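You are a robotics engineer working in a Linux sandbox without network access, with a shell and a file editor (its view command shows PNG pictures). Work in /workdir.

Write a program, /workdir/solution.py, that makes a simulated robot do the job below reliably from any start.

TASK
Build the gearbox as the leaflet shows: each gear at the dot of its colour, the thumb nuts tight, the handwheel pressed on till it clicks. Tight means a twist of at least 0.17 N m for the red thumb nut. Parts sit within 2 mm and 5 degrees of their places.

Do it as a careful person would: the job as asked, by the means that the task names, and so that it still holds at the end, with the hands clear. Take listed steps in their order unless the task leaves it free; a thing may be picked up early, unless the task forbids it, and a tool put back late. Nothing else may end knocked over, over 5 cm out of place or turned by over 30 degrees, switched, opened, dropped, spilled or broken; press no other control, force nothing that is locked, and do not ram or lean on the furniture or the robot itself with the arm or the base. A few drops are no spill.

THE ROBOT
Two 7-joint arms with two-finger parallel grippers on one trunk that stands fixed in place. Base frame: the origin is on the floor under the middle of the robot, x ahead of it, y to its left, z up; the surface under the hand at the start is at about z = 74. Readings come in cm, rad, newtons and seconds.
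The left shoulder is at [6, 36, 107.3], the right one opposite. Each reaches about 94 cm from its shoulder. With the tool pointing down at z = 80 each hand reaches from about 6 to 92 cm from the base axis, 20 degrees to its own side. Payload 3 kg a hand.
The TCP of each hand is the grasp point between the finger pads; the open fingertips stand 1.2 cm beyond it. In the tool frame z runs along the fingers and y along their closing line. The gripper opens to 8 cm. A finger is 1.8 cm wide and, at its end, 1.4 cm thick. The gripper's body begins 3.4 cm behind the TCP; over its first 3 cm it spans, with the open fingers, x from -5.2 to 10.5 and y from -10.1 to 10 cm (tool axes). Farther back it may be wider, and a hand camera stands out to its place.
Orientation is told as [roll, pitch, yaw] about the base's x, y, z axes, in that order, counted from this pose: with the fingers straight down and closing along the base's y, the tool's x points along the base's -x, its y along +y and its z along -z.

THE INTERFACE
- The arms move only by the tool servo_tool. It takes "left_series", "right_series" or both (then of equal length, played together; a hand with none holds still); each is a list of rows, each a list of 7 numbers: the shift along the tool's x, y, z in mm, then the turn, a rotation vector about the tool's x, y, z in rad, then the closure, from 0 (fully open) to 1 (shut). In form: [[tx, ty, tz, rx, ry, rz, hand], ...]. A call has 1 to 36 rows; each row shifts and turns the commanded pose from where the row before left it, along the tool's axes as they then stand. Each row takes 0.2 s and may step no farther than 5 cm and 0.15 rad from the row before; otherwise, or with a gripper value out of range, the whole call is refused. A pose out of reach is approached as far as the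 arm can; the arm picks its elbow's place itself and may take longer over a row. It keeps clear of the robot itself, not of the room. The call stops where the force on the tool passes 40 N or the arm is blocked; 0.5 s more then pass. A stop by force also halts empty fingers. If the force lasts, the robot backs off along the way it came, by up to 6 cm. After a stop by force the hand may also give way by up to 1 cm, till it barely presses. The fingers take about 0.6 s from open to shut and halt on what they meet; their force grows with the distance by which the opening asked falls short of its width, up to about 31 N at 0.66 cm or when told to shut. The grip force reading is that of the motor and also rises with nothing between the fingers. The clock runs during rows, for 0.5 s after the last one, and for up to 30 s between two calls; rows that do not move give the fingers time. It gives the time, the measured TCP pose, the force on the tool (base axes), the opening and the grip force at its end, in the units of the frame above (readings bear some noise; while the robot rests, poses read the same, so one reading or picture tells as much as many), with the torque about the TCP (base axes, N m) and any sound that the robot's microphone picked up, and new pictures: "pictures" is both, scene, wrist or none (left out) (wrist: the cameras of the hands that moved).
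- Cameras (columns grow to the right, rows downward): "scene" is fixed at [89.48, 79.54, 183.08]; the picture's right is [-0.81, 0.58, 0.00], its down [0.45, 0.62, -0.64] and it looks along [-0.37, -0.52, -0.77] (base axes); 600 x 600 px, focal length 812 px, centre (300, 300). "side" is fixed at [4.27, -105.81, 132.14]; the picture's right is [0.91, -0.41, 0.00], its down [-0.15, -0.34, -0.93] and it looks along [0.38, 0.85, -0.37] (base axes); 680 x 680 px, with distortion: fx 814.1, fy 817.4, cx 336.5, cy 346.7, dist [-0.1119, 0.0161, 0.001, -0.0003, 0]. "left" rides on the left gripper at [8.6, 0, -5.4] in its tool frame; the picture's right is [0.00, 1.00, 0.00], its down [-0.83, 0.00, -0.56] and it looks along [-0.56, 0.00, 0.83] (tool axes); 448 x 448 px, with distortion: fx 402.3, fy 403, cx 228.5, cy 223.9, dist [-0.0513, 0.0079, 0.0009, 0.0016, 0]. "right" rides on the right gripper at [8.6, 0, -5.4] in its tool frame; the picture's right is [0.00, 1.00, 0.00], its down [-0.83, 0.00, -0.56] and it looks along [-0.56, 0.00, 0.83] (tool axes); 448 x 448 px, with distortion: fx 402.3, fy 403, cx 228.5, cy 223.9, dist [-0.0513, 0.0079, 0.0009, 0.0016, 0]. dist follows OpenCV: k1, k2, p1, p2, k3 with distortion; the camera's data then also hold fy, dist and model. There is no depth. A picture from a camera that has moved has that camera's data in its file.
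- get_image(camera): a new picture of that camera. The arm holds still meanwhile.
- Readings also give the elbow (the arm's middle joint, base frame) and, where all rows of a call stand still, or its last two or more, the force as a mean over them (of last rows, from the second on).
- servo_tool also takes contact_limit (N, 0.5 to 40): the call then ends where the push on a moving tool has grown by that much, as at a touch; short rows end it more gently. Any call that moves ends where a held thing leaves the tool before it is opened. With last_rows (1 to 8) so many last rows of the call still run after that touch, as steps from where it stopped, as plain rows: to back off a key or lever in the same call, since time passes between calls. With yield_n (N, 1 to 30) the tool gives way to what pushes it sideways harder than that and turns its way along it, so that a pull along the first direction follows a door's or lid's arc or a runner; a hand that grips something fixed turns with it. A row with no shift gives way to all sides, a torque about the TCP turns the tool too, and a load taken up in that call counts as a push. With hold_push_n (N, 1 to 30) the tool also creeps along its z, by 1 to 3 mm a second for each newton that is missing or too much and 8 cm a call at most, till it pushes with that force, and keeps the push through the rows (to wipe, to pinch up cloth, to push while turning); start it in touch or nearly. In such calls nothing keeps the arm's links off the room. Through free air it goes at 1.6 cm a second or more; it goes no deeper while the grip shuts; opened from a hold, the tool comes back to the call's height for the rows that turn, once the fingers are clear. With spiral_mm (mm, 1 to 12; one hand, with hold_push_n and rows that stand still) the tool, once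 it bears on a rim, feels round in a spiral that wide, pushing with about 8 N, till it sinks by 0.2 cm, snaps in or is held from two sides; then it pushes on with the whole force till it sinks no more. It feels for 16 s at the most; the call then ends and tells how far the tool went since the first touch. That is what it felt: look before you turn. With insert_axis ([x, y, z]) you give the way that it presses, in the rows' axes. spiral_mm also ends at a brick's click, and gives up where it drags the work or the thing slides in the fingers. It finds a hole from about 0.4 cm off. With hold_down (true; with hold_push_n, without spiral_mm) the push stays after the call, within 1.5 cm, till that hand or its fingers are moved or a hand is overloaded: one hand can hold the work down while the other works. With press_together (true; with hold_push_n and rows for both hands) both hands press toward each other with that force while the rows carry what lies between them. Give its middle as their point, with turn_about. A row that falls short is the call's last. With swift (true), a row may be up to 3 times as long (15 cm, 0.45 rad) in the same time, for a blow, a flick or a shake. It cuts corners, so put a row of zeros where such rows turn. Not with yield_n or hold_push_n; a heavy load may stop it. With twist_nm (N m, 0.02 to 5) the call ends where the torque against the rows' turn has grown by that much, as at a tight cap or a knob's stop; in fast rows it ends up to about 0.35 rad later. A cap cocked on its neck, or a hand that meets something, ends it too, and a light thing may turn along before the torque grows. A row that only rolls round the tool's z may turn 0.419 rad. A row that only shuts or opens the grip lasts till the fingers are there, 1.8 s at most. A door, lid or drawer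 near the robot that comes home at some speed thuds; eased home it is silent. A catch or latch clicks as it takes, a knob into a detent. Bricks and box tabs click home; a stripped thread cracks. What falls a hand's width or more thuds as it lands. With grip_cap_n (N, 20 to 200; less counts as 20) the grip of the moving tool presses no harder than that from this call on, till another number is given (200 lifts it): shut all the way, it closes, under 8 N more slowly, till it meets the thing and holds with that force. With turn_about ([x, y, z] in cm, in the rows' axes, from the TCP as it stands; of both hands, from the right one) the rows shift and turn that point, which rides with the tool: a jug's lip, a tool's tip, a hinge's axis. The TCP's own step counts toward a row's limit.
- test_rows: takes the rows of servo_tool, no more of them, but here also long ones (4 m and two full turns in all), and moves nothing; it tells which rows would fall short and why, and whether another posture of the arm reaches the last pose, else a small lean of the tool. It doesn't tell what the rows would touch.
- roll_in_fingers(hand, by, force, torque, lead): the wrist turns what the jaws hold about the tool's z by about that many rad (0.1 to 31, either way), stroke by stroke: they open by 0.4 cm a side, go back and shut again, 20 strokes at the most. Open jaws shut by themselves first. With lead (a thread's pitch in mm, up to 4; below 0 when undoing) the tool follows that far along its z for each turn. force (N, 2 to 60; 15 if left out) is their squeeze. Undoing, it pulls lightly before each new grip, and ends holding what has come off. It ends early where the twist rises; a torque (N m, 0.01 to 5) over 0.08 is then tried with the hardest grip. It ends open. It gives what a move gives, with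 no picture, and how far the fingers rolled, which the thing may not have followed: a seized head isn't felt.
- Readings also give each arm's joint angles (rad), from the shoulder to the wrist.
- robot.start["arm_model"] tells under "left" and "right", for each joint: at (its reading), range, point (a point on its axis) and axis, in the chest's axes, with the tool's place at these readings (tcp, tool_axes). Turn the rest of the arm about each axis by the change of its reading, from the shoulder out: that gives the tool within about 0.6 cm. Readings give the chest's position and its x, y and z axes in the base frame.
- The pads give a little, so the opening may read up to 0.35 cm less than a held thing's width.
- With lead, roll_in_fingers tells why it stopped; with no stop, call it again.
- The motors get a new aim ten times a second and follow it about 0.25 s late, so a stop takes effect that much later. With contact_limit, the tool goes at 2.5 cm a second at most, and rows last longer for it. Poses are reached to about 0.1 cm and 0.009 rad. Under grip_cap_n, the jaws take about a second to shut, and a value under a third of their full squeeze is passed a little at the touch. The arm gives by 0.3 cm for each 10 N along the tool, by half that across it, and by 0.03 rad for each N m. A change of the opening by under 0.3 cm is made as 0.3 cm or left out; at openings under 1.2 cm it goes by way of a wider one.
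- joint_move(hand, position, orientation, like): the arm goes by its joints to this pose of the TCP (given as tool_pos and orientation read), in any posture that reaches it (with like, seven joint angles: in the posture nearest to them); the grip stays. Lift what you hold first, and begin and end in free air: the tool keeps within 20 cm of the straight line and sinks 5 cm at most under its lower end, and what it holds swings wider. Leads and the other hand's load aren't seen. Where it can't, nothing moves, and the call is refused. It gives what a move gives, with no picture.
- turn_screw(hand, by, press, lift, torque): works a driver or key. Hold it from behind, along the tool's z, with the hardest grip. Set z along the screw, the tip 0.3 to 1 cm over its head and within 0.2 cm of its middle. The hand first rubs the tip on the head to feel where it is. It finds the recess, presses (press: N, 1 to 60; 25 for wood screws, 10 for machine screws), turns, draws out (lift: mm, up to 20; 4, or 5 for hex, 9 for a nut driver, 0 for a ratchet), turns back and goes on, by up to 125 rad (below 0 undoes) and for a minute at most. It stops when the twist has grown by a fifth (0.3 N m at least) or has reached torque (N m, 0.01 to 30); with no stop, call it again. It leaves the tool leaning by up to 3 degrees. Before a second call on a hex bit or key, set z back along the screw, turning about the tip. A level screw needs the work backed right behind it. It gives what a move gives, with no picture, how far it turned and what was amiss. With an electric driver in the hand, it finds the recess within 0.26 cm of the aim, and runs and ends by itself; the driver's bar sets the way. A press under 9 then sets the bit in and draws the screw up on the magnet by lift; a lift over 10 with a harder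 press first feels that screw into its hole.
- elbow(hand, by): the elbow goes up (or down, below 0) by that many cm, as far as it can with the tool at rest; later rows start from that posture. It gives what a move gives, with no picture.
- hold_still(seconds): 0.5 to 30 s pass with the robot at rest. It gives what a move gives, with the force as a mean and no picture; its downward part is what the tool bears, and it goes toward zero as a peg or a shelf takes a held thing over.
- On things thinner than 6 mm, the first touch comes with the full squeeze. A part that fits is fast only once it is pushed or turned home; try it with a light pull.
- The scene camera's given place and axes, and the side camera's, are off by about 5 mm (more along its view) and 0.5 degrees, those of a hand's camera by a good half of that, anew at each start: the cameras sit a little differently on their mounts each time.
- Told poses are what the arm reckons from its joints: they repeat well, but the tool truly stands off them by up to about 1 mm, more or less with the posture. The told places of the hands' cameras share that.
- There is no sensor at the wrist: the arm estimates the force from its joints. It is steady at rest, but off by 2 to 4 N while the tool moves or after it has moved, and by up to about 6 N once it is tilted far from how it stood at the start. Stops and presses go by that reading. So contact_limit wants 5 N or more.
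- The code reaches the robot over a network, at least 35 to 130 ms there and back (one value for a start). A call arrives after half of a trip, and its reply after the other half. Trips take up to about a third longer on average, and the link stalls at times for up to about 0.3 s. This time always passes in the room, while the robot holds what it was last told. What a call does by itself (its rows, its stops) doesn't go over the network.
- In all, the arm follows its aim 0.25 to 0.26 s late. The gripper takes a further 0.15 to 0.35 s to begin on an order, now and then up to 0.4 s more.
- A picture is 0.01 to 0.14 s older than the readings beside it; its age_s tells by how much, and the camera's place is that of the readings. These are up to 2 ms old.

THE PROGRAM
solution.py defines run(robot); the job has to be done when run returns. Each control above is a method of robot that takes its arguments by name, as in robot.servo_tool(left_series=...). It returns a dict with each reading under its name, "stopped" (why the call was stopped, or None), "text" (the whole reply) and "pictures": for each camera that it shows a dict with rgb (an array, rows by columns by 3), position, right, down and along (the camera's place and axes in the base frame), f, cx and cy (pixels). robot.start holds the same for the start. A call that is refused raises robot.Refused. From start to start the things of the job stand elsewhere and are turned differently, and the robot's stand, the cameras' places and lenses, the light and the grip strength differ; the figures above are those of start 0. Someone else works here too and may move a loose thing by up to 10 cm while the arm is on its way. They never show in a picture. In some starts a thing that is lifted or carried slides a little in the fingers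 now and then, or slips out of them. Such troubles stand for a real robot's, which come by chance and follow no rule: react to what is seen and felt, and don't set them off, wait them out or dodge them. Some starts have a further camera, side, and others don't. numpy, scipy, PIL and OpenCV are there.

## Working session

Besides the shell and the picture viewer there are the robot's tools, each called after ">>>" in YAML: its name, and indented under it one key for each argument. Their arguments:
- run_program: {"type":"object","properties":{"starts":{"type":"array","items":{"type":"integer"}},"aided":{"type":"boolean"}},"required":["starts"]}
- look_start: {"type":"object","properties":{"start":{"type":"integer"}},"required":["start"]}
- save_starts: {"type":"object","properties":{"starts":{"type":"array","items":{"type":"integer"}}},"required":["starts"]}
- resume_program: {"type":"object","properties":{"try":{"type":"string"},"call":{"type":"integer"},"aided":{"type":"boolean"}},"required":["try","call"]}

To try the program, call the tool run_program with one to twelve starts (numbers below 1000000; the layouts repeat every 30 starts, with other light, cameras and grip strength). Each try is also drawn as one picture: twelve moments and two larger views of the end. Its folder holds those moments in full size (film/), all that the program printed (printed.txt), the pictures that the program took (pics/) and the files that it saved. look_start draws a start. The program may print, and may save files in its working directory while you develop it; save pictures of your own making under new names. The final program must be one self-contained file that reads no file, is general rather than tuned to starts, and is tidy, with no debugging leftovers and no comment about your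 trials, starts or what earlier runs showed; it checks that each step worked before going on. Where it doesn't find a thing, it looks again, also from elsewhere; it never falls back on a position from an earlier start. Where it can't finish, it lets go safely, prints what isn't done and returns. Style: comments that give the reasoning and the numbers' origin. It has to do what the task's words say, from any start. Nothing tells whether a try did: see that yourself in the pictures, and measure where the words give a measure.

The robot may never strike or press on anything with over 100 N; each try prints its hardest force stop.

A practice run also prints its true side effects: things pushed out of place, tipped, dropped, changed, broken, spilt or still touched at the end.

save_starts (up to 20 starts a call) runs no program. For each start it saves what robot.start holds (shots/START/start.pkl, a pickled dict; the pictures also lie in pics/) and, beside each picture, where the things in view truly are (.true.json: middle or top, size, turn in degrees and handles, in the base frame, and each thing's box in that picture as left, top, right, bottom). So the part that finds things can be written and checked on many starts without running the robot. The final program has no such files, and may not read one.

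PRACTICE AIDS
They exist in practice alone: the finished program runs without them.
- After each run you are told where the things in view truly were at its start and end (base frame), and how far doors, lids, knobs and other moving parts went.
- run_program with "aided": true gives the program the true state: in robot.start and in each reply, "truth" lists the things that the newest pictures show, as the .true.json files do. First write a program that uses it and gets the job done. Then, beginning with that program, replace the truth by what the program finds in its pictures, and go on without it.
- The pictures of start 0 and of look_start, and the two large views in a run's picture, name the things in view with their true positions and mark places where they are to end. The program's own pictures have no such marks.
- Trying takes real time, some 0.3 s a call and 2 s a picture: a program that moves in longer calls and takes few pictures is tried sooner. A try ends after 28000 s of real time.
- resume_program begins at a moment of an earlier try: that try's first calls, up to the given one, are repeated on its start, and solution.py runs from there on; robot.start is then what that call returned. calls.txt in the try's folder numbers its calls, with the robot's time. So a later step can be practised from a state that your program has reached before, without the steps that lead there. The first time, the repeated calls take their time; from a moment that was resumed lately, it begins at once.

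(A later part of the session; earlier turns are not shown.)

```bash
cd /workdir && cat src/00_head.py src/10_shapes.py
```

```text
"""Builds the rewinder gearbox in the order of its leaflet.

Bearings into the base; blue, yellow and orange gear; spacers; top plate; bearings into
the plate; thumb nuts; handwheel. Everything is found with the two hand cameras, by
fitting the parts' outlines to the pictures. Each part is looked at before the grasp, in
the fingers, and again where it was put.

Lengths are in cm, angles in rad and forces in N, all in the base frame. A pose is a
4 x 4 matrix. The parts' sizes were measured in calibrated close-up pictures.
"""
from copy import copy
from dataclasses import dataclass
from functools import cached_property
from itertools import combinations, product

import cv2
import numpy as np
from scipy.spatial import cKDTree
from scipy.spatial.transform import Rotation

# ---------------------------------------------------------------- geometry

EX, EY, UP = np.eye(3)
DOWN = np.diag([-1.0, 1.0, -1.0])  # the tool's axes at orientation [0, 0, 0]
BENCH_Z = 74.0  # as told for the surface; the base's dots correct it for each arm
rad = np.radians
norm = np.linalg.norm


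def turn(vector):
    return cv2.Rodrigues(np.asarray(vector, float))[0]


def turn_of(matrix):
    return Rotation.from_matrix(matrix).as_rotvec()


def swing(a, b):
    """The smallest turn, as a vector, that takes the direction a into b."""
    axis = np.cross(a, b)
    if norm(axis) < 1e-9:
        return np.zeros(3) if a @ b > 0 else np.pi * unit(np.cross(a, [0.6, 0.8, 0.1]))
    return unit(axis) * np.arctan2(norm(axis), a @ b)


def unit(v):
    return v / np.maximum(norm(v, axis=-1, keepdims=True), 1e-12)


def wrap(angle, period=2 * np.pi):
    return (angle + period / 2) % period - period / 2


def heading(v):
    return np.arctan2(v[1], v[0])


def pose(place=(0, 0, 0), axes=None):
    T = np.eye(4)
    T[:3, 3] = place
    if axes is not None:
        T[:3, :3] = axes
    return T


def upright(place, yaw=0.0):
    return pose(place, turn(UP * yaw))


def inverse(T):
    return pose(-T[:3, :3].T @ T[:3, 3], T[:3, :3].T)


def apply(T, points):
    return np.asarray(points, float) @ T[:3, :3].T + T[:3, 3]


def raised(T, height):
    return pose(UP * height) @ T


def lean_of(T):
    """Angle between a pose's z axis and the vertical."""
    return np.arccos(np.clip(T[2, 2], -1, 1))


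def circle(radius, count=40, centre=(0, 0)):
    a = np.arange(count) * 2 * np.pi / count
    return np.c_[np.cos(a), np.sin(a)] * radius + centre


def at_height(ring, z):
    return np.c_[ring, np.full(len(ring), z)]

# ---------------------------------------------------------------- the things of the job

def toothed(count, profile):
    """A ring that repeats a profile of (share of the pitch, radius) pairs."""
    share, radius = np.tile(np.array(profile, float), (count, 1)).T
    a = (np.repeat(np.arange(count), len(profile)) + share) * 2 * np.pi / count
    return np.c_[np.cos(a), np.sin(a)] * radius[:, None]


def teeth(count, radius):
    """A gear's rim, with a tooth on the x axis."""
    return toothed(count, [(-0.3, radius - 0.39), (-0.09, radius), (0.09, radius),
                           (0.3, radius - 0.39)])


def lobes(count, outer, inner):
    """A knob's rim, with a lobe on the x axis."""
    share = np.arange(6) / 6
    return toothed(count, np.c_[share, inner + (outer - inner) * np.cos(np.pi * share) ** 2])


def polygon(corners):
    """A ring through the corners, in steps short enough to follow the lens's bending."""
    pairs = zip(np.array(corners, float), np.roll(corners, -1, 0))
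    return np.concatenate([np.linspace(a, b, int(norm(b - a) / 0.5) + 1, endpoint=False)
                           for a, b in pairs])


def mirrored(quarter, centre=(0, 0)):
    """The ring that has these corners (from the x axis to the y axis) in each quadrant."""
    half = list(quarter) + [(-x, y) for x, y in quarter[::-1]]
    return polygon(half + [(-x, -y) for x, y in half]) + centre


class Shape:
    """Prisms along a thing's own z axis: (colour, from z, to z, outline, holes...).

    Prisms of colour None can't be told from their background and only count as
    obstacles. An insert is a disc of another colour on both ends of the thing.
    """

    def __init__(self, *prisms, insert=None):
        self.prisms, self.insert = {}, insert
        walls, tops = {}, []
        for colour, low, high, *rings in prisms:
            self.prisms.setdefault(colour, []).append(
                [np.array([at_height(ring, z) for z in sorted({low, high})]) for ring in rings])
            levels = np.linspace(low, high, int((high - low) / 0.4 + 1.99))
            walls.setdefault(colour, []).extend(at_height(r, z) for r in rings for z in levels)
            rim = rings[0].astype(np.float32)
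            grid = product(*[np.arange(a + 0.3, b, 0.6) for a, b in zip(rim.min(0), rim.max(0))])
            tops += [(*p, high) for p in grid if cv2.pointPolygonTest(rim, p, False) > 0]
        self.prisms.pop(None, None)
        self.walls = {colour: np.concatenate(points) for colour, points in walls.items()}
        self.cloud = np.concatenate([*self.walls.values(), np.reshape(tops, (-1, 3))])
        self.ends = self.cloud[:, 2].min(), self.cloud[:, 2].max()
        self.middle = UP * np.mean(self.ends)
        self.radius = norm(self.cloud - self.middle, axis=1).max()

    def facing_insert(self, viewpoint):
        """The insert's ring as seen from a point in the thing's own frame (may be empty)."""
        beyond = viewpoint[2] - self.middle[2]
        if self.insert is None or abs(beyond) < np.ptp(self.ends):
            return np.zeros((0, 3))
        return at_height(self.insert, self.ends[int(beyond > 0)])


def gear(colour, length, *levels):
    """Journals of radius 0.37 at both ends, a collar between, and the toothed levels."""
    return Shape((colour, 0, length, circle(0.37, 20)), (colour, 0.6, 3.3, circle(0.57, 20)),
                 *[(colour, *level) for level in levels])


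# The base's frame: origin on the bench, x from the blue dot to the orange, dots toward +y.
POCKETS = {"blue": (-3.85, 0), "yellow": (0, 0), "orange": (3.85, 0)}
STUDS = list(product((-7.8, 7.8), (-2.7, 2.7)))
BLOCK_TOP, STUD_TOP, POCKET_DEPTH = 1.9, 6.6, 0.4
FLANGE, BLOCK = mirrored([(11, 5.4)]), mirrored([(9.6, 4.38)])
DOT_PRISMS = [(colour, BLOCK_TOP, BLOCK_TOP, circle(0.45, 24, (x, 3.6)))
              for colour, (x, _) in POCKETS.items()]
DOTS = Shape(*DOT_PRISMS)
# The base's walls mirror the bench, so only its two top faces count as grey.
BASE = Shape(*DOT_PRISMS, ("grey", 0.5, 0.5, FLANGE), ("grey", BLOCK_TOP, BLOCK_TOP, BLOCK),
             (None, 0, 0.5, FLANGE), (None, 0.5, BLOCK_TOP, BLOCK),
             *[(None, BLOCK_TOP, STUD_TOP, circle(0.3, 8, stud)) for stud in STUDS])
PLATE_RINGS = [mirrored([(9.2, 3.58), (8.98, 3.8), (6.62, 3.8), (6.4, 3.58), (6.4, 1.9)]),
               *[circle(0.36, 16, stud) for stud in STUDS]]
RACK_TOP = 1.4
RACKS = [Shape(("rack", 0, RACK_TOP, mirrored([(11.1, 3.5)]))),
         Shape(("rack", 0, RACK_TOP, mirrored([(10.1, 4.8)])),
               *[(None, RACK_TOP, 2.3, circle(0.25, 6, (x, y)))
                 for x in (-8.1, -2.7, 2.7, 8.1) for y in (-2.4, 2.4)]),
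         Shape(("rack", 0, RACK_TOP, mirrored([(7.5, 4.8)]))),
         Shape(("rack", 0, RACK_TOP, mirrored([(8.4, 4.2), (7.2, 4.2), (7.2, 0.6)])))]
# The leaflet is an A3 sheet that leans back by 30 degrees; origin mid-way on its lower edge.
LEAFLET = Shape(("grey", 0, 0, mirrored([(14.85, 21)], (14.85, 0))))
LEAFLET_SLOPE = pose(UP * 0.3, turn(-EY * rad(60)))


@dataclass(eq=False)
class Kind:
    name: str
    count: int
    shape: Shape
    area: tuple  # least and most cm2 of its colour that a camera can see
    order: int  # it looks the same so many times in a turn (0: round)
    leans: tuple  # degrees by which it may lean when at rest
    width: float  # across the place where it is gripped
    hold: float  # height of that place over its foot
    depth: float  # how far that place lies beyond the TCP
    slant: float  # degrees by which the hand may lean while it fits the part

    @property
    def colour(self):
        return next(iter(self.shape.prisms))


BEARING = Kind("bearing", 6, Shape(("seal", 0.68, 0.68, circle(0.92, 32), circle(0.6, 24)),
                                   (None, 0, 0.7, circle(1.1, 20))),
               (0.4, 3.0), 0, (0,), 2.2, 0.5, 0.97, 8)
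BLUE = Kind("blue gear", 1, gear("blue", 4.65, (0.95, 1.92, teeth(26, 2.77))),
            (8, 34), 26, (0, 21, 131), 0.74, 4.05, 0.55, 24)
YELLOW = Kind("yellow gear", 1, gear("yellow", 4.68, (0.95, 2.1, teeth(12, 1.37)),
                                     (2.13, 3.1, teeth(26, 2.77))),
              (8, 34), 26, (0, 41, 147), 0.74, 4.05, 0.55, 24)
PINION = Kind("orange pinion", 1, gear("orange", 5.72, (2.13, 3.1, teeth(12, 1.37))),
              (2.5, 12), 12, (0, 64, 90, 110), 0.74, 4.9, 0.3, 50)
SPACER = Kind("spacer", 4, Shape(("white", 0, 3.2, circle(0.7, 24))),
              (1.2, 7), 0, (0, 65, 90), 1.4, 2.45, 0.45, 50)
PLATE = Kind("top plate", 1, Shape(
    ("teal", 0, 0.3, *PLATE_RINGS, *[circle(0.68, 24, p) for p in POCKETS.values()]),
    ("teal", 0.3, 0.7, *PLATE_RINGS, *[circle(1.12, 24, p) for p in POCKETS.values()])),
    (25, 110), 2, (0,), 3.8, 0.35, 0.75, 14)
NUT = Kind("thumb nut", 4, Shape(("red", 0, 0.41, circle(0.69, 24)),
                                 ("red", 0.41, 1.5, lobes(8, 1.21, 1.06)), insert=circle(0.42, 16)),
           (2.2, 7), 8, (0, 30, 60, 90, 120, 150, 180), 2.3, 0.95, 0.6, 4)
WHEEL = Kind("handwheel", 1, Shape(("green", 0, 1.25, lobes(10, 2.09, 1.88)),
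                                   ("green", 1.25, 2.78, circle(0.44, 20, (1.2, 0)))),
             (5, 21), 1, (0, 25, 90, 150), 4.0, 0.7, 0.75, 8)
KINDS = [BEARING, BLUE, YELLOW, PINION, SPACER, PLATE, NUT, WHEEL]


@dataclass(eq=False)
class Thing:
    shape: Shape
    pose: np.ndarray
    kind: Kind = None  # None for what stands fixed
    fitted: bool = False  # it is in its place in the gearbox

    @property
    def middle(self):
        return apply(self.pose, self.shape.middle)

    @property
    def cloud(self):
        return apply(self.pose, self.shape.cloud)


@dataclass
class Seat:
    kind: Kind
    place: tuple  # of the part's foot, in the base's frame
    entry: float  # on its way down, the part can first meet something this far over it
    home: float  # a part that gets this near to it is surely in


def tip_of(gear_kind):
    """The chamfered top of a gear's shaft, which is all that shows over the plate."""
    top, colour = gear_kind.shape.ends[1], gear_kind.colour
    return Shape((colour, top - 0.55, top - 0.05, circle(0.38, 20)),
                 (colour, top, top, circle(0.32, 20)))


# The stack: a shaft's collar rests on its bearing, the spacers on the block, the plate on
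# the spacers, the nuts on the plate, and the wheel just over the pinion's top bearing.
GEARS = [BLUE, YELLOW, PINION]
GEAR_Z, PLATE_Z = BLOCK_TOP - POCKET_DEPTH + 0.1, BLOCK_TOP + 3.2
SEATS = [
    *[Seat(BEARING, (*p, BLOCK_TOP - POCKET_DEPTH), POCKET_DEPTH, 0.22) for p in POCKETS.values()],
    *[Seat(kind, (*POCKETS[kind.colour], GEAR_Z), 0.6 if kind is BLUE else 1.0, 0.3)
      for kind in GEARS],
    *[Seat(SPACER, (*stud, BLOCK_TOP), STUD_TOP - BLOCK_TOP, 0.6) for stud in STUDS],
    Seat(PLATE, (0, 0, PLATE_Z), GEAR_Z + PINION.shape.ends[1] - PLATE_Z, 0.3),
    *[Seat(BEARING, (*POCKETS[kind.colour], PLATE_Z + 0.3),
           GEAR_Z + kind.shape.ends[1] - PLATE_Z - 0.3, 0.22) for kind in GEARS],
    *[Seat(NUT, (*STUDS[n], PLATE_Z + 0.7), STUD_TOP - PLATE_Z - 0.7, 0.72) for n in (0, 3, 1, 2)],
    Seat(WHEEL, (*POCKETS["orange"], PLATE_Z + 1.05), 1.25, 1.0)]


def finger_boxes(opening):
    """Both fingers in the tool's frame, each a pad and a stem that slants outward."""
    for near, far, wide, top, bottom in ((0, 1.4, 0.9, -0.7, 1.2), (0.7, 2.0, 1.0, -1.7, -0.6),
                                         (1.2, 2.7, 1.05, -3.4, -1.7)):
        for side in (1, -1):
            a, b = sorted(side * (opening / 2 + d) for d in (near, far))
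            yield np.array([-wide, a, top]), np.array([wide, b, bottom])
```

```bash
cd /workdir && cat src/20_view.py
```

```text
# ---------------------------------------------------------------- pictures

# Colours are told apart in the plane (log R/G, log B/G), which shade hardly changes.
# Each camera's cast is taken out by moving the bench's wood to WOOD; greys then lie at 0.
WOOD = np.array([0.15, -0.28])
PAINTS = {  # hue from, hue to (degrees in that plane), least strength
    "red": (-20, 25, 0.45), "seal": (-22, 35, 0.33), "blue": (100, 155, 0.33),
    "teal": (160, 196, 0.33), "green": (198, 245, 0.33), "yellow": (255, 288, 0.80),
    "orange": (296, 338, 0.80)}
FINE = 3  # silhouettes are drawn this many times finer than the pixels


def chroma_of(rgb):
    soft = np.log(cv2.GaussianBlur(rgb.astype(np.float32), (0, 0), 0.7) + 8)
    return soft[..., [0, 2]] - soft[..., 1:2]


def sample(image, pixels):
    """Bilinear values at a two-dimensional array of pixel positions."""
    return cv2.remap(image, pixels.astype(np.float32), None, cv2.INTER_LINEAR)


class Eye:
    """A hand camera: its pose in the tool's frame and the colour it sees the bench in."""

    def __init__(self, picture, tool):
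        axes = np.array([picture[name] for name in ("right", "down", "along")]).T
        self.mount = inverse(tool) @ pose(picture["position"], turn(turn_of(axes)))
        self.wood = WOOD

    def balance(self, views):
        """Takes the commonest woody colour in views of the bench for its wood."""
        seen = np.concatenate([chroma_of(view.rgb)[::4, ::4].reshape(-1, 2) for view in views])
        self.wood = np.median(seen[norm(seen - WOOD, axis=1) < 0.2], 0)


class View:
    """One picture, with the tool's pose and the jaws' opening at that moment."""

    def __init__(self, eye, picture, tool, opening):
        self.eye, self.tool, self.opening = eye, tool, opening
        self.base = None  # the base's pose, once known
        self.rgb = np.asarray(picture["rgb"])
        self.focal = np.array([picture["f"], picture.get("fy", picture["f"])])
        self.centre = np.array([picture["cx"], picture["cy"]])
        self.lens = np.array(picture.get("dist", np.zeros(5)), float)
        self.size = np.array(self.rgb.shape[1::-1])
        self.masks, self.labelled = {}, {}

    @property
    def camera(self):
        return self.tool @ self.eye.mount

    def seen_from(self, frame):
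        """The same picture with another frame for the world."""
        view = copy(self)
        view.tool = inverse(frame) @ self.tool
        view.base = None if self.base is None else inverse(frame) @ self.base
        return view

    def bend(self, local):
        """Pixels of points given in the camera's own frame."""
        flat = local[..., :2] / np.maximum(local[..., 2:], 0.5)
        x, y = np.moveaxis(np.clip(flat, -8, 8), -1, 0)
        k1, k2, p1, p2, k3 = self.lens
        r = np.minimum(x * x + y * y, 1.0)  # the lens model only holds within the picture
        gain = 1 + r * (k1 + r * (k2 + r * k3))
        return np.stack([x * gain + 2 * p1 * x * y + p2 * (r + 2 * x * x),
                         y * gain + 2 * p2 * x * y + p1 * (r + 2 * y * y)],
                        -1) * self.focal + self.centre

    def project(self, points):
        return self.bend(apply(inverse(self.camera), points))

    def ray(self, pixel):
        flat = (np.asarray(pixel, float) - self.centre) / self.focal
        straight = cv2.undistortPoints(flat.reshape(1, 1, 2), np.eye(3), self.lens)
        return self.camera[:3, :3] @ unit(np.r_[straight.ravel(), 1])

    def hit(self, pixel, height):
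        """Where a pixel's ray meets a level plane."""
        origin, ray = self.camera[:3, 3], self.ray(pixel)
        return origin + ray * (height - origin[2]) / min(ray[2], -0.02)

    @cached_property
    def clear(self):
        """1 where the picture shows the room: off the border and the fingers."""
        free = np.zeros(self.rgb.shape[:2], np.uint8)
        free[3:-3, 3:-3] = 1
        for low, high in finger_boxes(self.opening):
            corners = np.array(list(product(*zip(low - 0.08, high + 0.08))))
            pixels = self.project(apply(self.tool, corners)).astype(np.int32)
            cv2.fillConvexPoly(free, cv2.convexHull(pixels), 0)
        return free

    def sees(self, pixels):
        return sample(self.clear, np.reshape(pixels, (-1, 1, 2))).ravel() > 0

    def mask(self, colour):
        """How surely each pixel has that colour, from 0 to 1."""
        if colour == "white" and colour not in self.masks:
            self.masks[colour] = self.mask("grey") * self.brighter_than_base()
        if colour not in self.masks:
            a, b = np.moveaxis(chroma_of(self.rgb) - self.eye.wood + WOOD, -1, 0)
            toward_wood = (a * WOOD[0] + b * WOOD[1]) / (WOOD @ WOOD)  # grey 0, bench 1
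            if colour in PAINTS:
                first, last, least = PAINTS[colour]
                hue = (np.degrees(np.arctan2(b, a)) - first) % 360
                sure = (hue < last - first) * (0.5 + (np.hypot(a, b) - least) / 0.2)
            else:
                plain = np.hypot(a - toward_wood * WOOD[0], b - toward_wood * WOOD[1]) < 0.16
                low, high = {"grey": (-1.0, 0.55), "bench": (0.55, 1.3), "rack": (1.3, 2.6)}[colour]
                sure = plain * (0.5 + np.minimum(toward_wood - low, high - toward_wood) / 0.3)
            self.masks[colour] = np.clip(sure, 0, 1).astype(np.float32)
        return self.masks[colour]

    def brighter_than_base(self):
        """1 off the base; on it, how surely a pixel is lighter than the base's dark grey."""
        sure = np.ones(self.rgb.shape[:2], np.float32)
        region = None if self.base is None else self.footprint(BASE, self.base, "grey")
        if region is not None and np.sum(region & (self.mask("grey") > 0.5)) > 200:
            light = cv2.GaussianBlur(self.rgb.mean(2), (0, 0), 0.7)
            dark = np.median(light[region & (self.mask("grey") > 0.5)])
            region = cv2.dilate(region.astype(np.uint8), np.ones((7, 7))) > 0
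            sure[region] = np.clip((light[region] / dark - 1.15) / 0.4, 0, 1)
        return sure

    def patches(self, colour):
        """The connected patches of a colour: label picture, areas and centres (0 is none)."""
        if colour not in self.labelled:
            solid = (self.mask(colour) > 0.5) * self.clear
            _, labels, stats, centres = cv2.connectedComponentsWithStats(solid)
            self.labelled[colour] = labels.astype(np.uint16), stats[:, 4], centres
        return self.labelled[colour]

    def silhouette(self, shape, T, colour):
        """Draws a shape at pose T. Gives the fine canvas and its corner pixel, or None."""
        to_camera = inverse(self.camera) @ T
        drawn = [[self.bend(apply(to_camera, ring)) for ring in prism]
                 for prism in shape.prisms[colour]]
        every = np.concatenate([ring.reshape(-1, 2) for prism in drawn for ring in prism])
        corner = np.maximum(np.floor(every.min(0)) - 2, 0)
        extent = np.minimum(every.max(0) + 3, self.size) - corner
        if extent.min() < 3:
            return None
        canvas = np.zeros((extent[::-1] * FINE).astype(int), np.uint8)
        for prism in drawn:
            rings = [np.round((ring - corner) * FINE * 16).astype(np.int32) for ring in prism]
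            for end in range(len(rings[0])):
                cv2.fillPoly(canvas, [ring[end] for ring in rings], 1, shift=4)
            for ring in rings if len(rings[0]) == 2 else ():
                beside = np.roll(ring, 1, axis=1)
                for wall in np.stack([ring[0], ring[1], beside[1], beside[0]], 1):
                    cv2.fillConvexPoly(canvas, wall, 1, shift=4)
        insert = shape.facing_insert(inverse(to_camera)[:3, 3])
        if len(insert):
            ring = (self.bend(apply(to_camera, insert)) - corner) * FINE * 16
            cv2.fillPoly(canvas, [np.round(ring).astype(np.int32)], 0, shift=4)
        return canvas, corner

    def footprint(self, shape, T, colour):
        """The pixels off the fingers that a shape covers."""
        drawn, drawing = np.zeros(self.clear.shape, bool), self.silhouette(shape, T, colour)
        if drawing:
            coarse, (u, v) = drawing[0][::FINE, ::FINE], drawing[1].astype(int)
            drawn[v:v + coarse.shape[0], u:u + coarse.shape[1]] = coarse
        return drawn & (self.clear > 0)

    def outline(self, shape, T, colour):
        """The visible silhouette: pixels, outward normals and the part's points there."""
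        drawing = self.silhouette(shape, T, colour)
        pixels, normals = [np.zeros((0, 2))], [np.zeros((0, 2))]
        if drawing:
            contours = cv2.findContours(drawing[0], cv2.RETR_LIST, cv2.CHAIN_APPROX_NONE)[0]
            step = max(2 * FINE, sum(map(len, contours)) // 300)
            for line in (c[:, 0] for c in contours if len(c) > 6 * FINE):
                along = (np.roll(line, -4, 0) - np.roll(line, 4, 0))[::step]
                pixels.append(line[::step] / FINE + drawing[1])
                normals.append(unit(np.c_[-along[:, 1], along[:, 0]].astype(float)))
        pixels, normals = np.concatenate(pixels), np.concatenate(normals)
        if len(pixels):
            shown = self.sees(pixels + 2 * normals) & self.sees(pixels - 2 * normals)
            pixels, normals = pixels[shown], normals[shown]
        own = np.r_[shape.walls[colour], shape.facing_insert((inverse(T) @ self.camera)[:3, 3])]
        return pixels, normals, own[cKDTree(self.project(apply(T, own))).query(pixels)[1]]

    def edges(self, colour, pixels, normals, reach):
        """How far out along each normal the colour ends (px), and whether it does."""
        steps = np.arange(-reach - 2, reach + 2) + 0.5
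        profile = sample(self.mask(colour), pixels[:, None] + steps[:, None] * normals[:, None])
        pairs = (profile[:, 1:] + profile[:, :-1]) / 2
        drop, offsets = pairs[:, :-2] - pairs[:, 2:], np.arange(-reach, reach + 1.0)
        best = np.argmax(drop - 0.3 * np.abs(offsets) / reach, 1)
        found, offset = drop[np.arange(len(best)), best] > 0.45, offsets[best]
        # To a fraction of a pixel: where the two sides' colours are mixed half and half.
        # Mere darkening of the outer colour counts little, as shadows lie along edges.
        steps = offset[:, None] + np.linspace(-2.25, 2.25, 10)
        strip = sample(self.rgb, pixels[:, None] + steps[..., None] * normals[:, None]) * 1.0
        inner, outer = strip[:, :2].mean(1), strip[:, -2:].mean(1)
        change = inner - outer
        gauge = change - 0.85 * unit(outer) * np.sum(change * unit(outer), 1, keepdims=True)
        share = np.einsum("nsc,nc->ns", strip - outer[:, None], gauge)
        share /= np.maximum(np.sum(change * gauge, 1, keepdims=True), 1.0)
        return offset - 2.5 + 0.5 * np.clip(share, 0, 1).sum(1), found


# ---------------------------------------------------------------- fitting shapes to pictures

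def nudged(T, step, pivot):
    """T shifted by step[:3] and turned by step[3:] about one of its points (base axes)."""
    centre = apply(T, pivot)
    return pose(centre + step[:3], turn(step[3:])) @ pose(-centre) @ T


def fit(shape, T, views, spread, reaches=(12, 8, 5, 3, 2, 2), mount_spread=None):
    """Moves pose T till the shape's outline lies on the colour edges of all the views.

    spread tells how far T may be off in each of its six ways. Edges are sought ever
    nearer (reaches, px), so that hidden stretches drop out. The shape may be 1.5 % off
    in size and blur may swell it by 0.4 px; else either would be taken for nearness.
    With mount_spread the camera's place on the hand is fitted as well.
    """
    eye = views[0].eye
    first_mount = eye.mount
    scale = np.r_[spread, np.zeros(6) if mount_spread is None else mount_spread]
    x = np.zeros(12)  # the change so far, in units of scale

    def state(x):
        step = x * scale
        return nudged(T, step[:6], shape.middle), first_mount @ pose(step[6:9], turn(step[9:]))

    for reach in reaches:
        now = state(x)
        trials = [state(x + 1e-3 * way) for way in np.eye(12)[scale > 0]]
        trials.append((now[0] @ pose(-15e-6 * shape.middle, np.eye(3) * (1 + 15e-6)), now[1]))
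        slopes, misses = [], []
        for view, colour in product(views, shape.prisms):
            pixels, normals, own = view.outline(shape, now[0], colour)
            if len(pixels) < 4:
                continue
            offset, found = view.edges(colour, pixels, normals, reach)
            spots = np.array([view.bend(apply(inverse(view.tool @ mount) @ part, own))
                              for part, mount in [now] + trials])
            slopes.append(np.sum((spots[1:] - spots[0]) * normals, -1).T[found] / 1e-3)
            misses.append(offset[found])
        if not slopes:
            break
        slopes, misses = np.concatenate(slopes), np.concatenate(misses)
        slopes = np.c_[slopes, np.full(len(slopes), 0.4)]
        step = np.zeros(slopes.shape[1])
        for _ in range(4):  # Tukey's weights; neighbouring points share their errors
            off = (misses - slopes @ step) / (reach + 1.0)
            weight = np.clip(1 - off ** 2, 0, 1) ** 2 / (0.5 * reach) ** 2
            step = np.linalg.solve(slopes.T @ (slopes * weight[:, None]) + np.eye(len(step)),
                                   slopes.T @ (misses * weight) - np.r_[x[scale > 0], 0, 0])
        x[scale > 0] += step[:-2]
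        eye.mount = state(x)[1]
    return state(x)[0]


def match(shape, T, views, slack=1.0):
    """The share of the outline in view that has a colour edge within about slack px."""
    marks = [np.zeros(0)]
    for view, colour in product(views, shape.prisms):
        pixels, normals, _ = view.outline(shape, T, colour)
        if len(pixels) >= 4:
            offset, found = view.edges(colour, pixels, normals, int(2 * slack + 1))
            marks.append(found * np.exp(-0.5 * (offset / slack) ** 2))
    marks = np.concatenate(marks)
    return marks.sum() / max(len(marks), 12)


def overlap(shape, T, views):
    """Common area of the silhouette and the coloured patches it lies on, over their union."""
    common = either = 0
    for view, colour in product(views, shape.prisms):
        drawn = view.footprint(shape, T, colour)
        labels, areas = view.patches(colour)[:2]
        under = np.bincount(labels[drawn], minlength=len(areas))[1:]
        common += under.sum()
        # A patch that runs on into something else costs half the silhouette at most.
        either += drawn.sum() + min((areas[1:] - under)[under > 0].sum(), drawn.sum() / 2)
    return common / max(either, 1)
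```

```bash
cd /workdir && cat src/25_find.py src/30_arm.py
```

```text
# ---------------------------------------------------------------- finding things

FREE = [0.6, 0.6, 0.6, 0.2, 0.2, 0.3]  # spreads for fit(): any way,
LEVEL = [0.6, 0.6, 0.6, 0, 0, 0.3]  # and staying upright
LIKELY = 0.58  # real parts have a likeness of 0.7 to 0.95, look-alikes of 0.5 at most


def showing(views, point, most=4):
    """The nearest views that have a point well inside the picture."""
    around = np.array([[0, 0], [14, 0], [-14, 0], [0, 14], [0, -14]])
    views = [view for view in views if view.sees(view.project(point) + around).all()]
    return sorted(views, key=lambda view: norm(view.camera[:3, 3] - point))[:most]


def spots_of(view, colour, area, height):
    """Centre pixels of the patches that would have that area (cm2) at that height."""
    _, areas, centres = view.patches(colour)
    for size, centre in zip(areas[1:], centres[1:]):
        if size > 12:
            local = apply(inverse(view.camera), view.hit(centre, height))
            if area[0] < size * local[2] ** 3 / norm(local) / view.focal.prod() < area[1]:
                yield centre


def find_base(views):
    """The base's pose from its three dots in a row, or None."""
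    best, height = (None, 0), BENCH_Z + BLOCK_TOP
    for view in views:
        dots = [[view.hit(p, height) for p in spots_of(view, colour, (0.2, 1.3), height)]
                for colour in POCKETS]
        for blue, yellow, orange in product(*dots):
            if abs(norm(orange - blue) - 7.7) < 0.7 and norm(blue + orange - 2 * yellow) < 0.6:
                T = upright(yellow, heading(orange - blue)) @ pose([0, -3.6, -BLOCK_TOP])
                near = showing(views, yellow)
                T = fit(DOTS, T, near, LEVEL, (8, 5, 3))
                best = max(best, (T, match(DOTS, T, near, 3) * len(near)), key=lambda b: b[1])
    return best[0]


def sightings(kind, views):
    """Points over the bench where rays to patches of a kind's colour and size cross."""
    rays = [(view.camera[:3, 3], view.ray(centre)) for view in views
            for centre in spots_of(view, kind.colour, kind.area, BENCH_Z + 2)]
    crossings = []
    for (a, u), (b, v) in combinations(rays, 2):
        if norm(a - b) > 3 and u @ v < 0.995:
            s, t = np.linalg.lstsq(np.c_[u, -v], b - a, rcond=None)[0]
            gap, point = norm(a + s * u - b - t * v), (a + s * u + b + t * v) / 2
            if gap < 0.5 + 0.25 * kind.shape.radius and -1 < point[2] - BENCH_Z < 9:
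                crossings.append(point)
    while crossings:
        near = norm(np.array(crossings)[:, None] - crossings, axis=2) < 0.7 * kind.shape.radius
        group = near[near.sum(1).argmax()]
        yield np.median(np.array(crossings)[group], 0)
        crossings = [point for point, used in zip(crossings, group) if not used]


def polish(kind, T, views, spread=FREE):
    """Fits a nearly right pose, trying each phase of the teeth or lobes."""
    pitch = 2 * np.pi / kind.order if kind.order > 2 else 0
    poses = [fit(kind.shape, T @ upright([0, 0, 0], pitch * share), views, spread, (4, 3, 2, 2))
             for share in ((0, 1 / 3, -1 / 3) if pitch else (0,))]
    return max(poses, key=lambda T: match(kind.shape, T, views))


def likeness(kind, T, views):
    return (overlap(kind.shape, T, views) + match(kind.shape, T, views, 1.5)) / 2


def recognise(kind, point, views):
    """The pose of a part whose middle is near point, however it lies, and its likeness."""
    shape, guesses = kind.shape, []
    spins = np.arange(0, 360 / kind.order, 18) if kind.order in (1, 2) else [0]
    for lean in kind.leans:
        ways = np.arange(0, 360, 45) if lean % 180 else [0]
        for way, spin in product(ways, spins[::4] if lean % 180 else spins):
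            axes = turn(UP * rad(way)) @ turn(EY * rad(lean)) @ turn(UP * rad(spin))
            guesses.append(pose(point, axes) @ pose(-shape.middle))
    guesses.sort(key=lambda T: -overlap(shape, T, views[:2]))
    # Standing up and standing on its head look much alike, so both always get a full fit.
    plain = [next((T for T in guesses if T[2, 2] * sign > 0.99), None) for sign in (1, -1)]
    tried = [T for T in plain if T is not None] + [T for T in guesses if abs(T[2, 2]) < 0.99][:4]
    reach = int(np.clip(3 * shape.radius, 8, 24))
    spread = LEVEL if kind is BEARING else np.multiply(FREE, [2, 2, 2, 1, 1, 1])
    poses = [fit(shape, T, views, spread, (reach, reach, reach // 2, 4)) for T in tried]
    poses.sort(key=lambda T: -likeness(kind, T, views))
    poses = [polish(kind, T, views, spread) for T in poses[:2]]
    best = max(poses, key=lambda T: likeness(kind, T, views))
    if kind is SPACER and best[2, 2] < 0:  # its two ends are alike
        best = best @ pose(2 * shape.middle, turn(EX * np.pi))
    if lean_of(best) < rad(2 if kind is PLATE else 5):
        best = fit(shape, straightened(best, shape.middle), views, LEVEL, (3, 2, 2))
    return best, likeness(kind, best, views)


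def find_parts(kind, views, allowed, known=()):
    """Further parts of a kind at places that pass allowed(point), the likeliest first."""
    scores = {}

    def new(point):
        return all(norm(point - other.middle) > 1.2 for other in [*known, *scores])

    for point in filter(allowed, sightings(kind, views)):
        near = showing(views, point, 3)
        if len(near) > 1 and new(point):
            T, score = recognise(kind, point, near)
            thing = Thing(kind.shape, T, kind)
            if score > LIKELY and new(thing.middle):
                scores[thing] = score
    return sorted(scores, key=scores.get, reverse=True)


def straightened(T, pivot):
    return nudged(T, np.r_[0, 0, 0, swing(T[:3, 2], UP)], pivot)


class Plan:
    """The views' colour masks laid over a level plane, nearer views counting more."""

    CELL = 0.25

    def __init__(self, views, height):
        self.corner = np.array([10, -80, height])
        self.points = self.corner + self.CELL * np.moveaxis(np.mgrid[:420, :640, :1], 0, -1)[:, :, 0]
        pixels = [view.project(self.points).astype(np.float32) for view in views]
        weights = [sample(view.clear, p) / norm(self.points - view.camera[:3, 3], axis=-1) ** 4
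                   for view, p in zip(views, pixels)]
        self.share = {colour: np.float32(sum(
            sample(view.mask(colour), p) * w for view, p, w in zip(views, pixels, weights))
            / (sum(weights) + 1e-12)) for colour in ("bench", "rack", "grey")}

    def cells(self, points):
        index = np.round((np.asarray(points) - self.corner)[..., :2] / self.CELL).astype(int)
        return tuple(np.moveaxis(np.clip(index, 0, np.array(self.points.shape[:2]) - 1), -1, 0))

    def search(self, layer, ring, yaws):
        """The pose at which a ring holds most of a layer and has least of it just outside."""
        half = int(norm(ring, axis=1).max() / self.CELL) + 6
        best = (-np.inf, None)
        for yaw in yaws:
            inside = np.zeros((2 * half + 1,) * 2, np.uint8)
            turned = ring @ turn(UP * yaw)[:2, :2].T / self.CELL + half
            cv2.fillPoly(inside, [np.round(turned[:, ::-1]).astype(np.int32)], 1)
            outside = cv2.dilate(inside, np.ones((11, 11))) - inside
            score = cv2.filter2D(layer, -1, inside / inside.sum() - outside / outside.sum(),
                                 borderType=cv2.BORDER_CONSTANT)
            place = self.points[np.unravel_index(score.argmax(), score.shape)]
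            best = max(best, (score.max(), upright([*place[:2], BENCH_Z], yaw)), key=lambda b: b[0])
        return best


def find_moved_base(views, old):
    """Where the base's grey outline is now; gears may hide its dots by then."""
    plan = Plan(views, BENCH_Z + 1)
    layer = plan.share["grey"] + 1 - plan.share["bench"] - plan.share["rack"]
    layer[norm((plan.points - old[:3, 3])[..., :2], axis=-1) > 26] = 0
    T = plan.search(layer, FLANGE, heading(old[:, 0]) + rad(np.arange(-45, 46, 3)))[1]
    return fit(BASE, T, showing(views, T[:3, 3]), [1, 1, 0, 0, 0, 0.1], (12, 8, 5, 3))


def find_racks(views):
    """The wooden racks that the parts came on; they are darker than the bench."""
    plan = Plan(views, BENCH_Z + RACK_TOP / 2)
    layer = plan.share["rack"].copy()
    for shape in RACKS:
        ring = shape.prisms["rack"][0][0][0, :, :2]
        score, T = plan.search(layer, ring, rad(np.arange(0, 180, 5)))
        if score > 0.25:
            T = fit(shape, T, showing(views, T[:3, 3]), [1, 1, 0, 0, 0, 0.1], (8, 5, 3, 2))
            local = apply(inverse(T), plan.points)
            layer[(np.abs(local[..., :2]) < ring.max(0) + 0.5).all(-1)] = 0
            yield Thing(shape, T)


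def find_leaflet(views, base):
    """The leaflet, by its lower edge: a grey band 42 cm long with bench before it."""
    plan = Plan(views, BENCH_Z + 0.3)
    layer = cv2.morphologyEx(plan.share["grey"], cv2.MORPH_OPEN, np.ones((5, 5)))
    local = apply(inverse(base), plan.points)
    layer[(np.abs(local[..., :2]) < [11.5, 5.9]).all(-1) | (plan.points[..., 0] < base[0, 3])] = 0
    before = np.roll(plan.share["bench"], 6, axis=0)  # 1.5 cm nearer to the robot
    score, T = plan.search(layer * before, mirrored([(0.6, 21)]), rad(np.arange(-40, 41, 2)))
    if score < 0.25:
        return None
    T = T @ pose([-0.6, 0, 0]) @ LEAFLET_SLOPE
    T = fit(LEAFLET, T, showing(views, T[:3, 3]), [1, 1, 0, 0, 0, 0.03], (12, 8, 5, 3))
    return Thing(LEAFLET, T)

# ---------------------------------------------------------------- the arms

class Trouble(Exception):
    """A step did not work; the text says what was seen or felt."""


class Link:
    """Calls the robot's controls and keeps the latest readings."""

    def __init__(self, robot):
        self.robot, self.readings, self.heard = robot, robot.start, ""

    def call(self, control, **arguments):
        self.readings = getattr(self.robot, control)(**arguments)
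        self.heard += "".join(line for line in self.readings["text"].splitlines()
                              if "sound" in line)
        return self.readings


def tool_axes(yaw, pitch=0.0):
    """Fingers down, camera behind them as seen along yaw; pitch lifts the camera."""
    return turn(UP * yaw) @ turn(EY * pitch) @ DOWN


class Arm:
    def __init__(self, link, name):
        self.link, self.name, self.side = link, name, 1 if name == "left" else -1
        start = link.readings
        model = start["arm_model"][name]
        chest = pose(start["chest position"], np.array(start["chest axes"]).T)
        self.first_joints, self.limits = np.array(model["at"]), np.array(model["range"])
        self.pivots = apply(chest, model["point"])
        self.axes = unit(np.array(model["axis"]) @ chest[:3, :3].T)
        self.first_tool = chest @ pose(model["tcp"], np.array(model["tool_axes"]).T)
        self.eye = Eye(start["pictures"][name], self.tool)
        self.closure, self.level = 0.0, BENCH_Z  # level: the bench's height as this arm sees it
        self.load, self.grasp = None, None  # the thing it holds, and its pose in the tool

    def reading(self, what):
        return np.array(self.link.readings[f"{self.name}_{what}"], float)

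    @property
    def tool(self):
        axes = Rotation.from_euler("xyz", self.reading("orientation")).as_matrix() @ DOWN
        return pose(self.reading("tool_pos"), axes)

    @property
    def opening(self):
        return float(self.reading("grip_width"))

    def bearing_to(self, point):
        return heading(point - self.pivots[0])

    def forward(self, joints):
        """The tool's pose at these joint angles, with the joints' pivots and axes."""
        T, pivots, axes = np.eye(4), [], []
        for pivot, axis, angle in zip(self.pivots, self.axes, joints - self.first_joints):
            pivots.append(apply(T, pivot))
            axes.append(T[:3, :3] @ axis)
            spin = turn(axis * angle)
            T = T @ pose(pivot - spin @ pivot, spin)
        return T @ self.first_tool, np.array(pivots), np.array(axes)

    def solve(self, T):
        """Joint angles for a tool pose with the elbow straight up; None if out of reach."""
        way = self.bearing_to(T[:3, 3])
        level = turn(swing(T[:3, 2], -UP)) @ T[:3, :3] @ DOWN
        middle = self.limits.mean(1)
        roll = middle[6] + wrap(self.side * (heading(level[:, 0]) - way) - middle[6])
        joints = np.array([-self.side * way, 0.4, 0, 1.8, 0, 0.94, roll])
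        for _ in range(20):
            now, pivots, axes = self.forward(joints)
            miss = np.r_[(T[:3, 3] - now[:3, 3]) / 50, turn_of(T[:3, :3] @ now[:3, :3].T)]
            if np.abs(miss).max() < 2e-4:
                return joints if self.room_in(joints) > 0.05 else None
            slopes = np.vstack([np.cross(axes, now[:3, 3] - pivots).T / 50, axes.T])
            slopes[:, 2] = 0  # the third joint would lean the elbow
            step = np.linalg.solve(slopes.T @ slopes + 1e-4 * np.eye(7), slopes.T @ miss)
            joints = joints + step * min(1, 0.4 / np.abs(step).max())
        return None

    def room_in(self, joints):
        """How far the joints are from their limits. A nearly straight elbow counts as one."""
        return min(np.min(joints - self.limits[:, 0]), np.min(self.limits[:, 1] - joints),
                   joints[3] - 0.62)

    def rows(self, *poses, step=2.5):
        """Rows that lead the tool in straight lines through the poses."""
        rows, last = [], self.tool
        for goal in poses:
            first, shift = last, goal[:3, 3] - last[:3, 3]
            spin = turn_of(goal[:3, :3] @ last[:3, :3].T)
            count = int(max(norm(shift) / step, norm(spin) / 0.12)) + 1
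            for share in np.arange(1, count + 1) / count:
                now = pose(first[:3, 3] + share * shift, turn(share * spin) @ first[:3, :3])
                change, last = inverse(last) @ now, now
                rows.append([*10 * change[:3, 3], *turn_of(change[:3, :3]), self.closure])
        return rows

    def still(self, count):
        return [[0.0] * 6 + [self.closure]] * count

    def servo(self, rows, **options):
        """Plays rows; gives the reason if they were stopped."""
        for first in range(0, len(rows), 36):
            series = {f"{self.name}_series": np.array(rows[first:first + 36], float).tolist()}
            stopped = self.link.call("servo_tool", **series, **options)["stopped"]
            if stopped:
                return stopped
        return None

    def move(self, *poses, step=2.5, **options):
        return self.servo(self.rows(*poses, step=step), **options)

    def push(self, force, rows=6, **options):
        """Presses straight down with that force, however the hand leans."""
        return self.servo(self.still(rows), hold_push_n=force,
                          insert_axis=(-self.tool[2, :3]).tolist(), **options)

    def jump(self, T, joints):
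        """Goes by the joints, which also puts the elbow back up."""
        angles = Rotation.from_matrix(T[:3, :3] @ DOWN).as_euler("xyz")
        return self.link.call("joint_move", hand=self.name, position=T[:3, 3].tolist(),
                              orientation=angles.tolist(), like=joints.tolist())["stopped"]

    def set_jaws(self, opening, **options):
        self.closure = float(np.clip(1 - opening / 8, 0, 1))
        self.servo(self.still(1), **options)

    def look(self):
        picture = self.link.robot.get_image(camera=self.name)["pictures"][self.name]
        return View(self.eye, picture, self.tool, self.opening)
```

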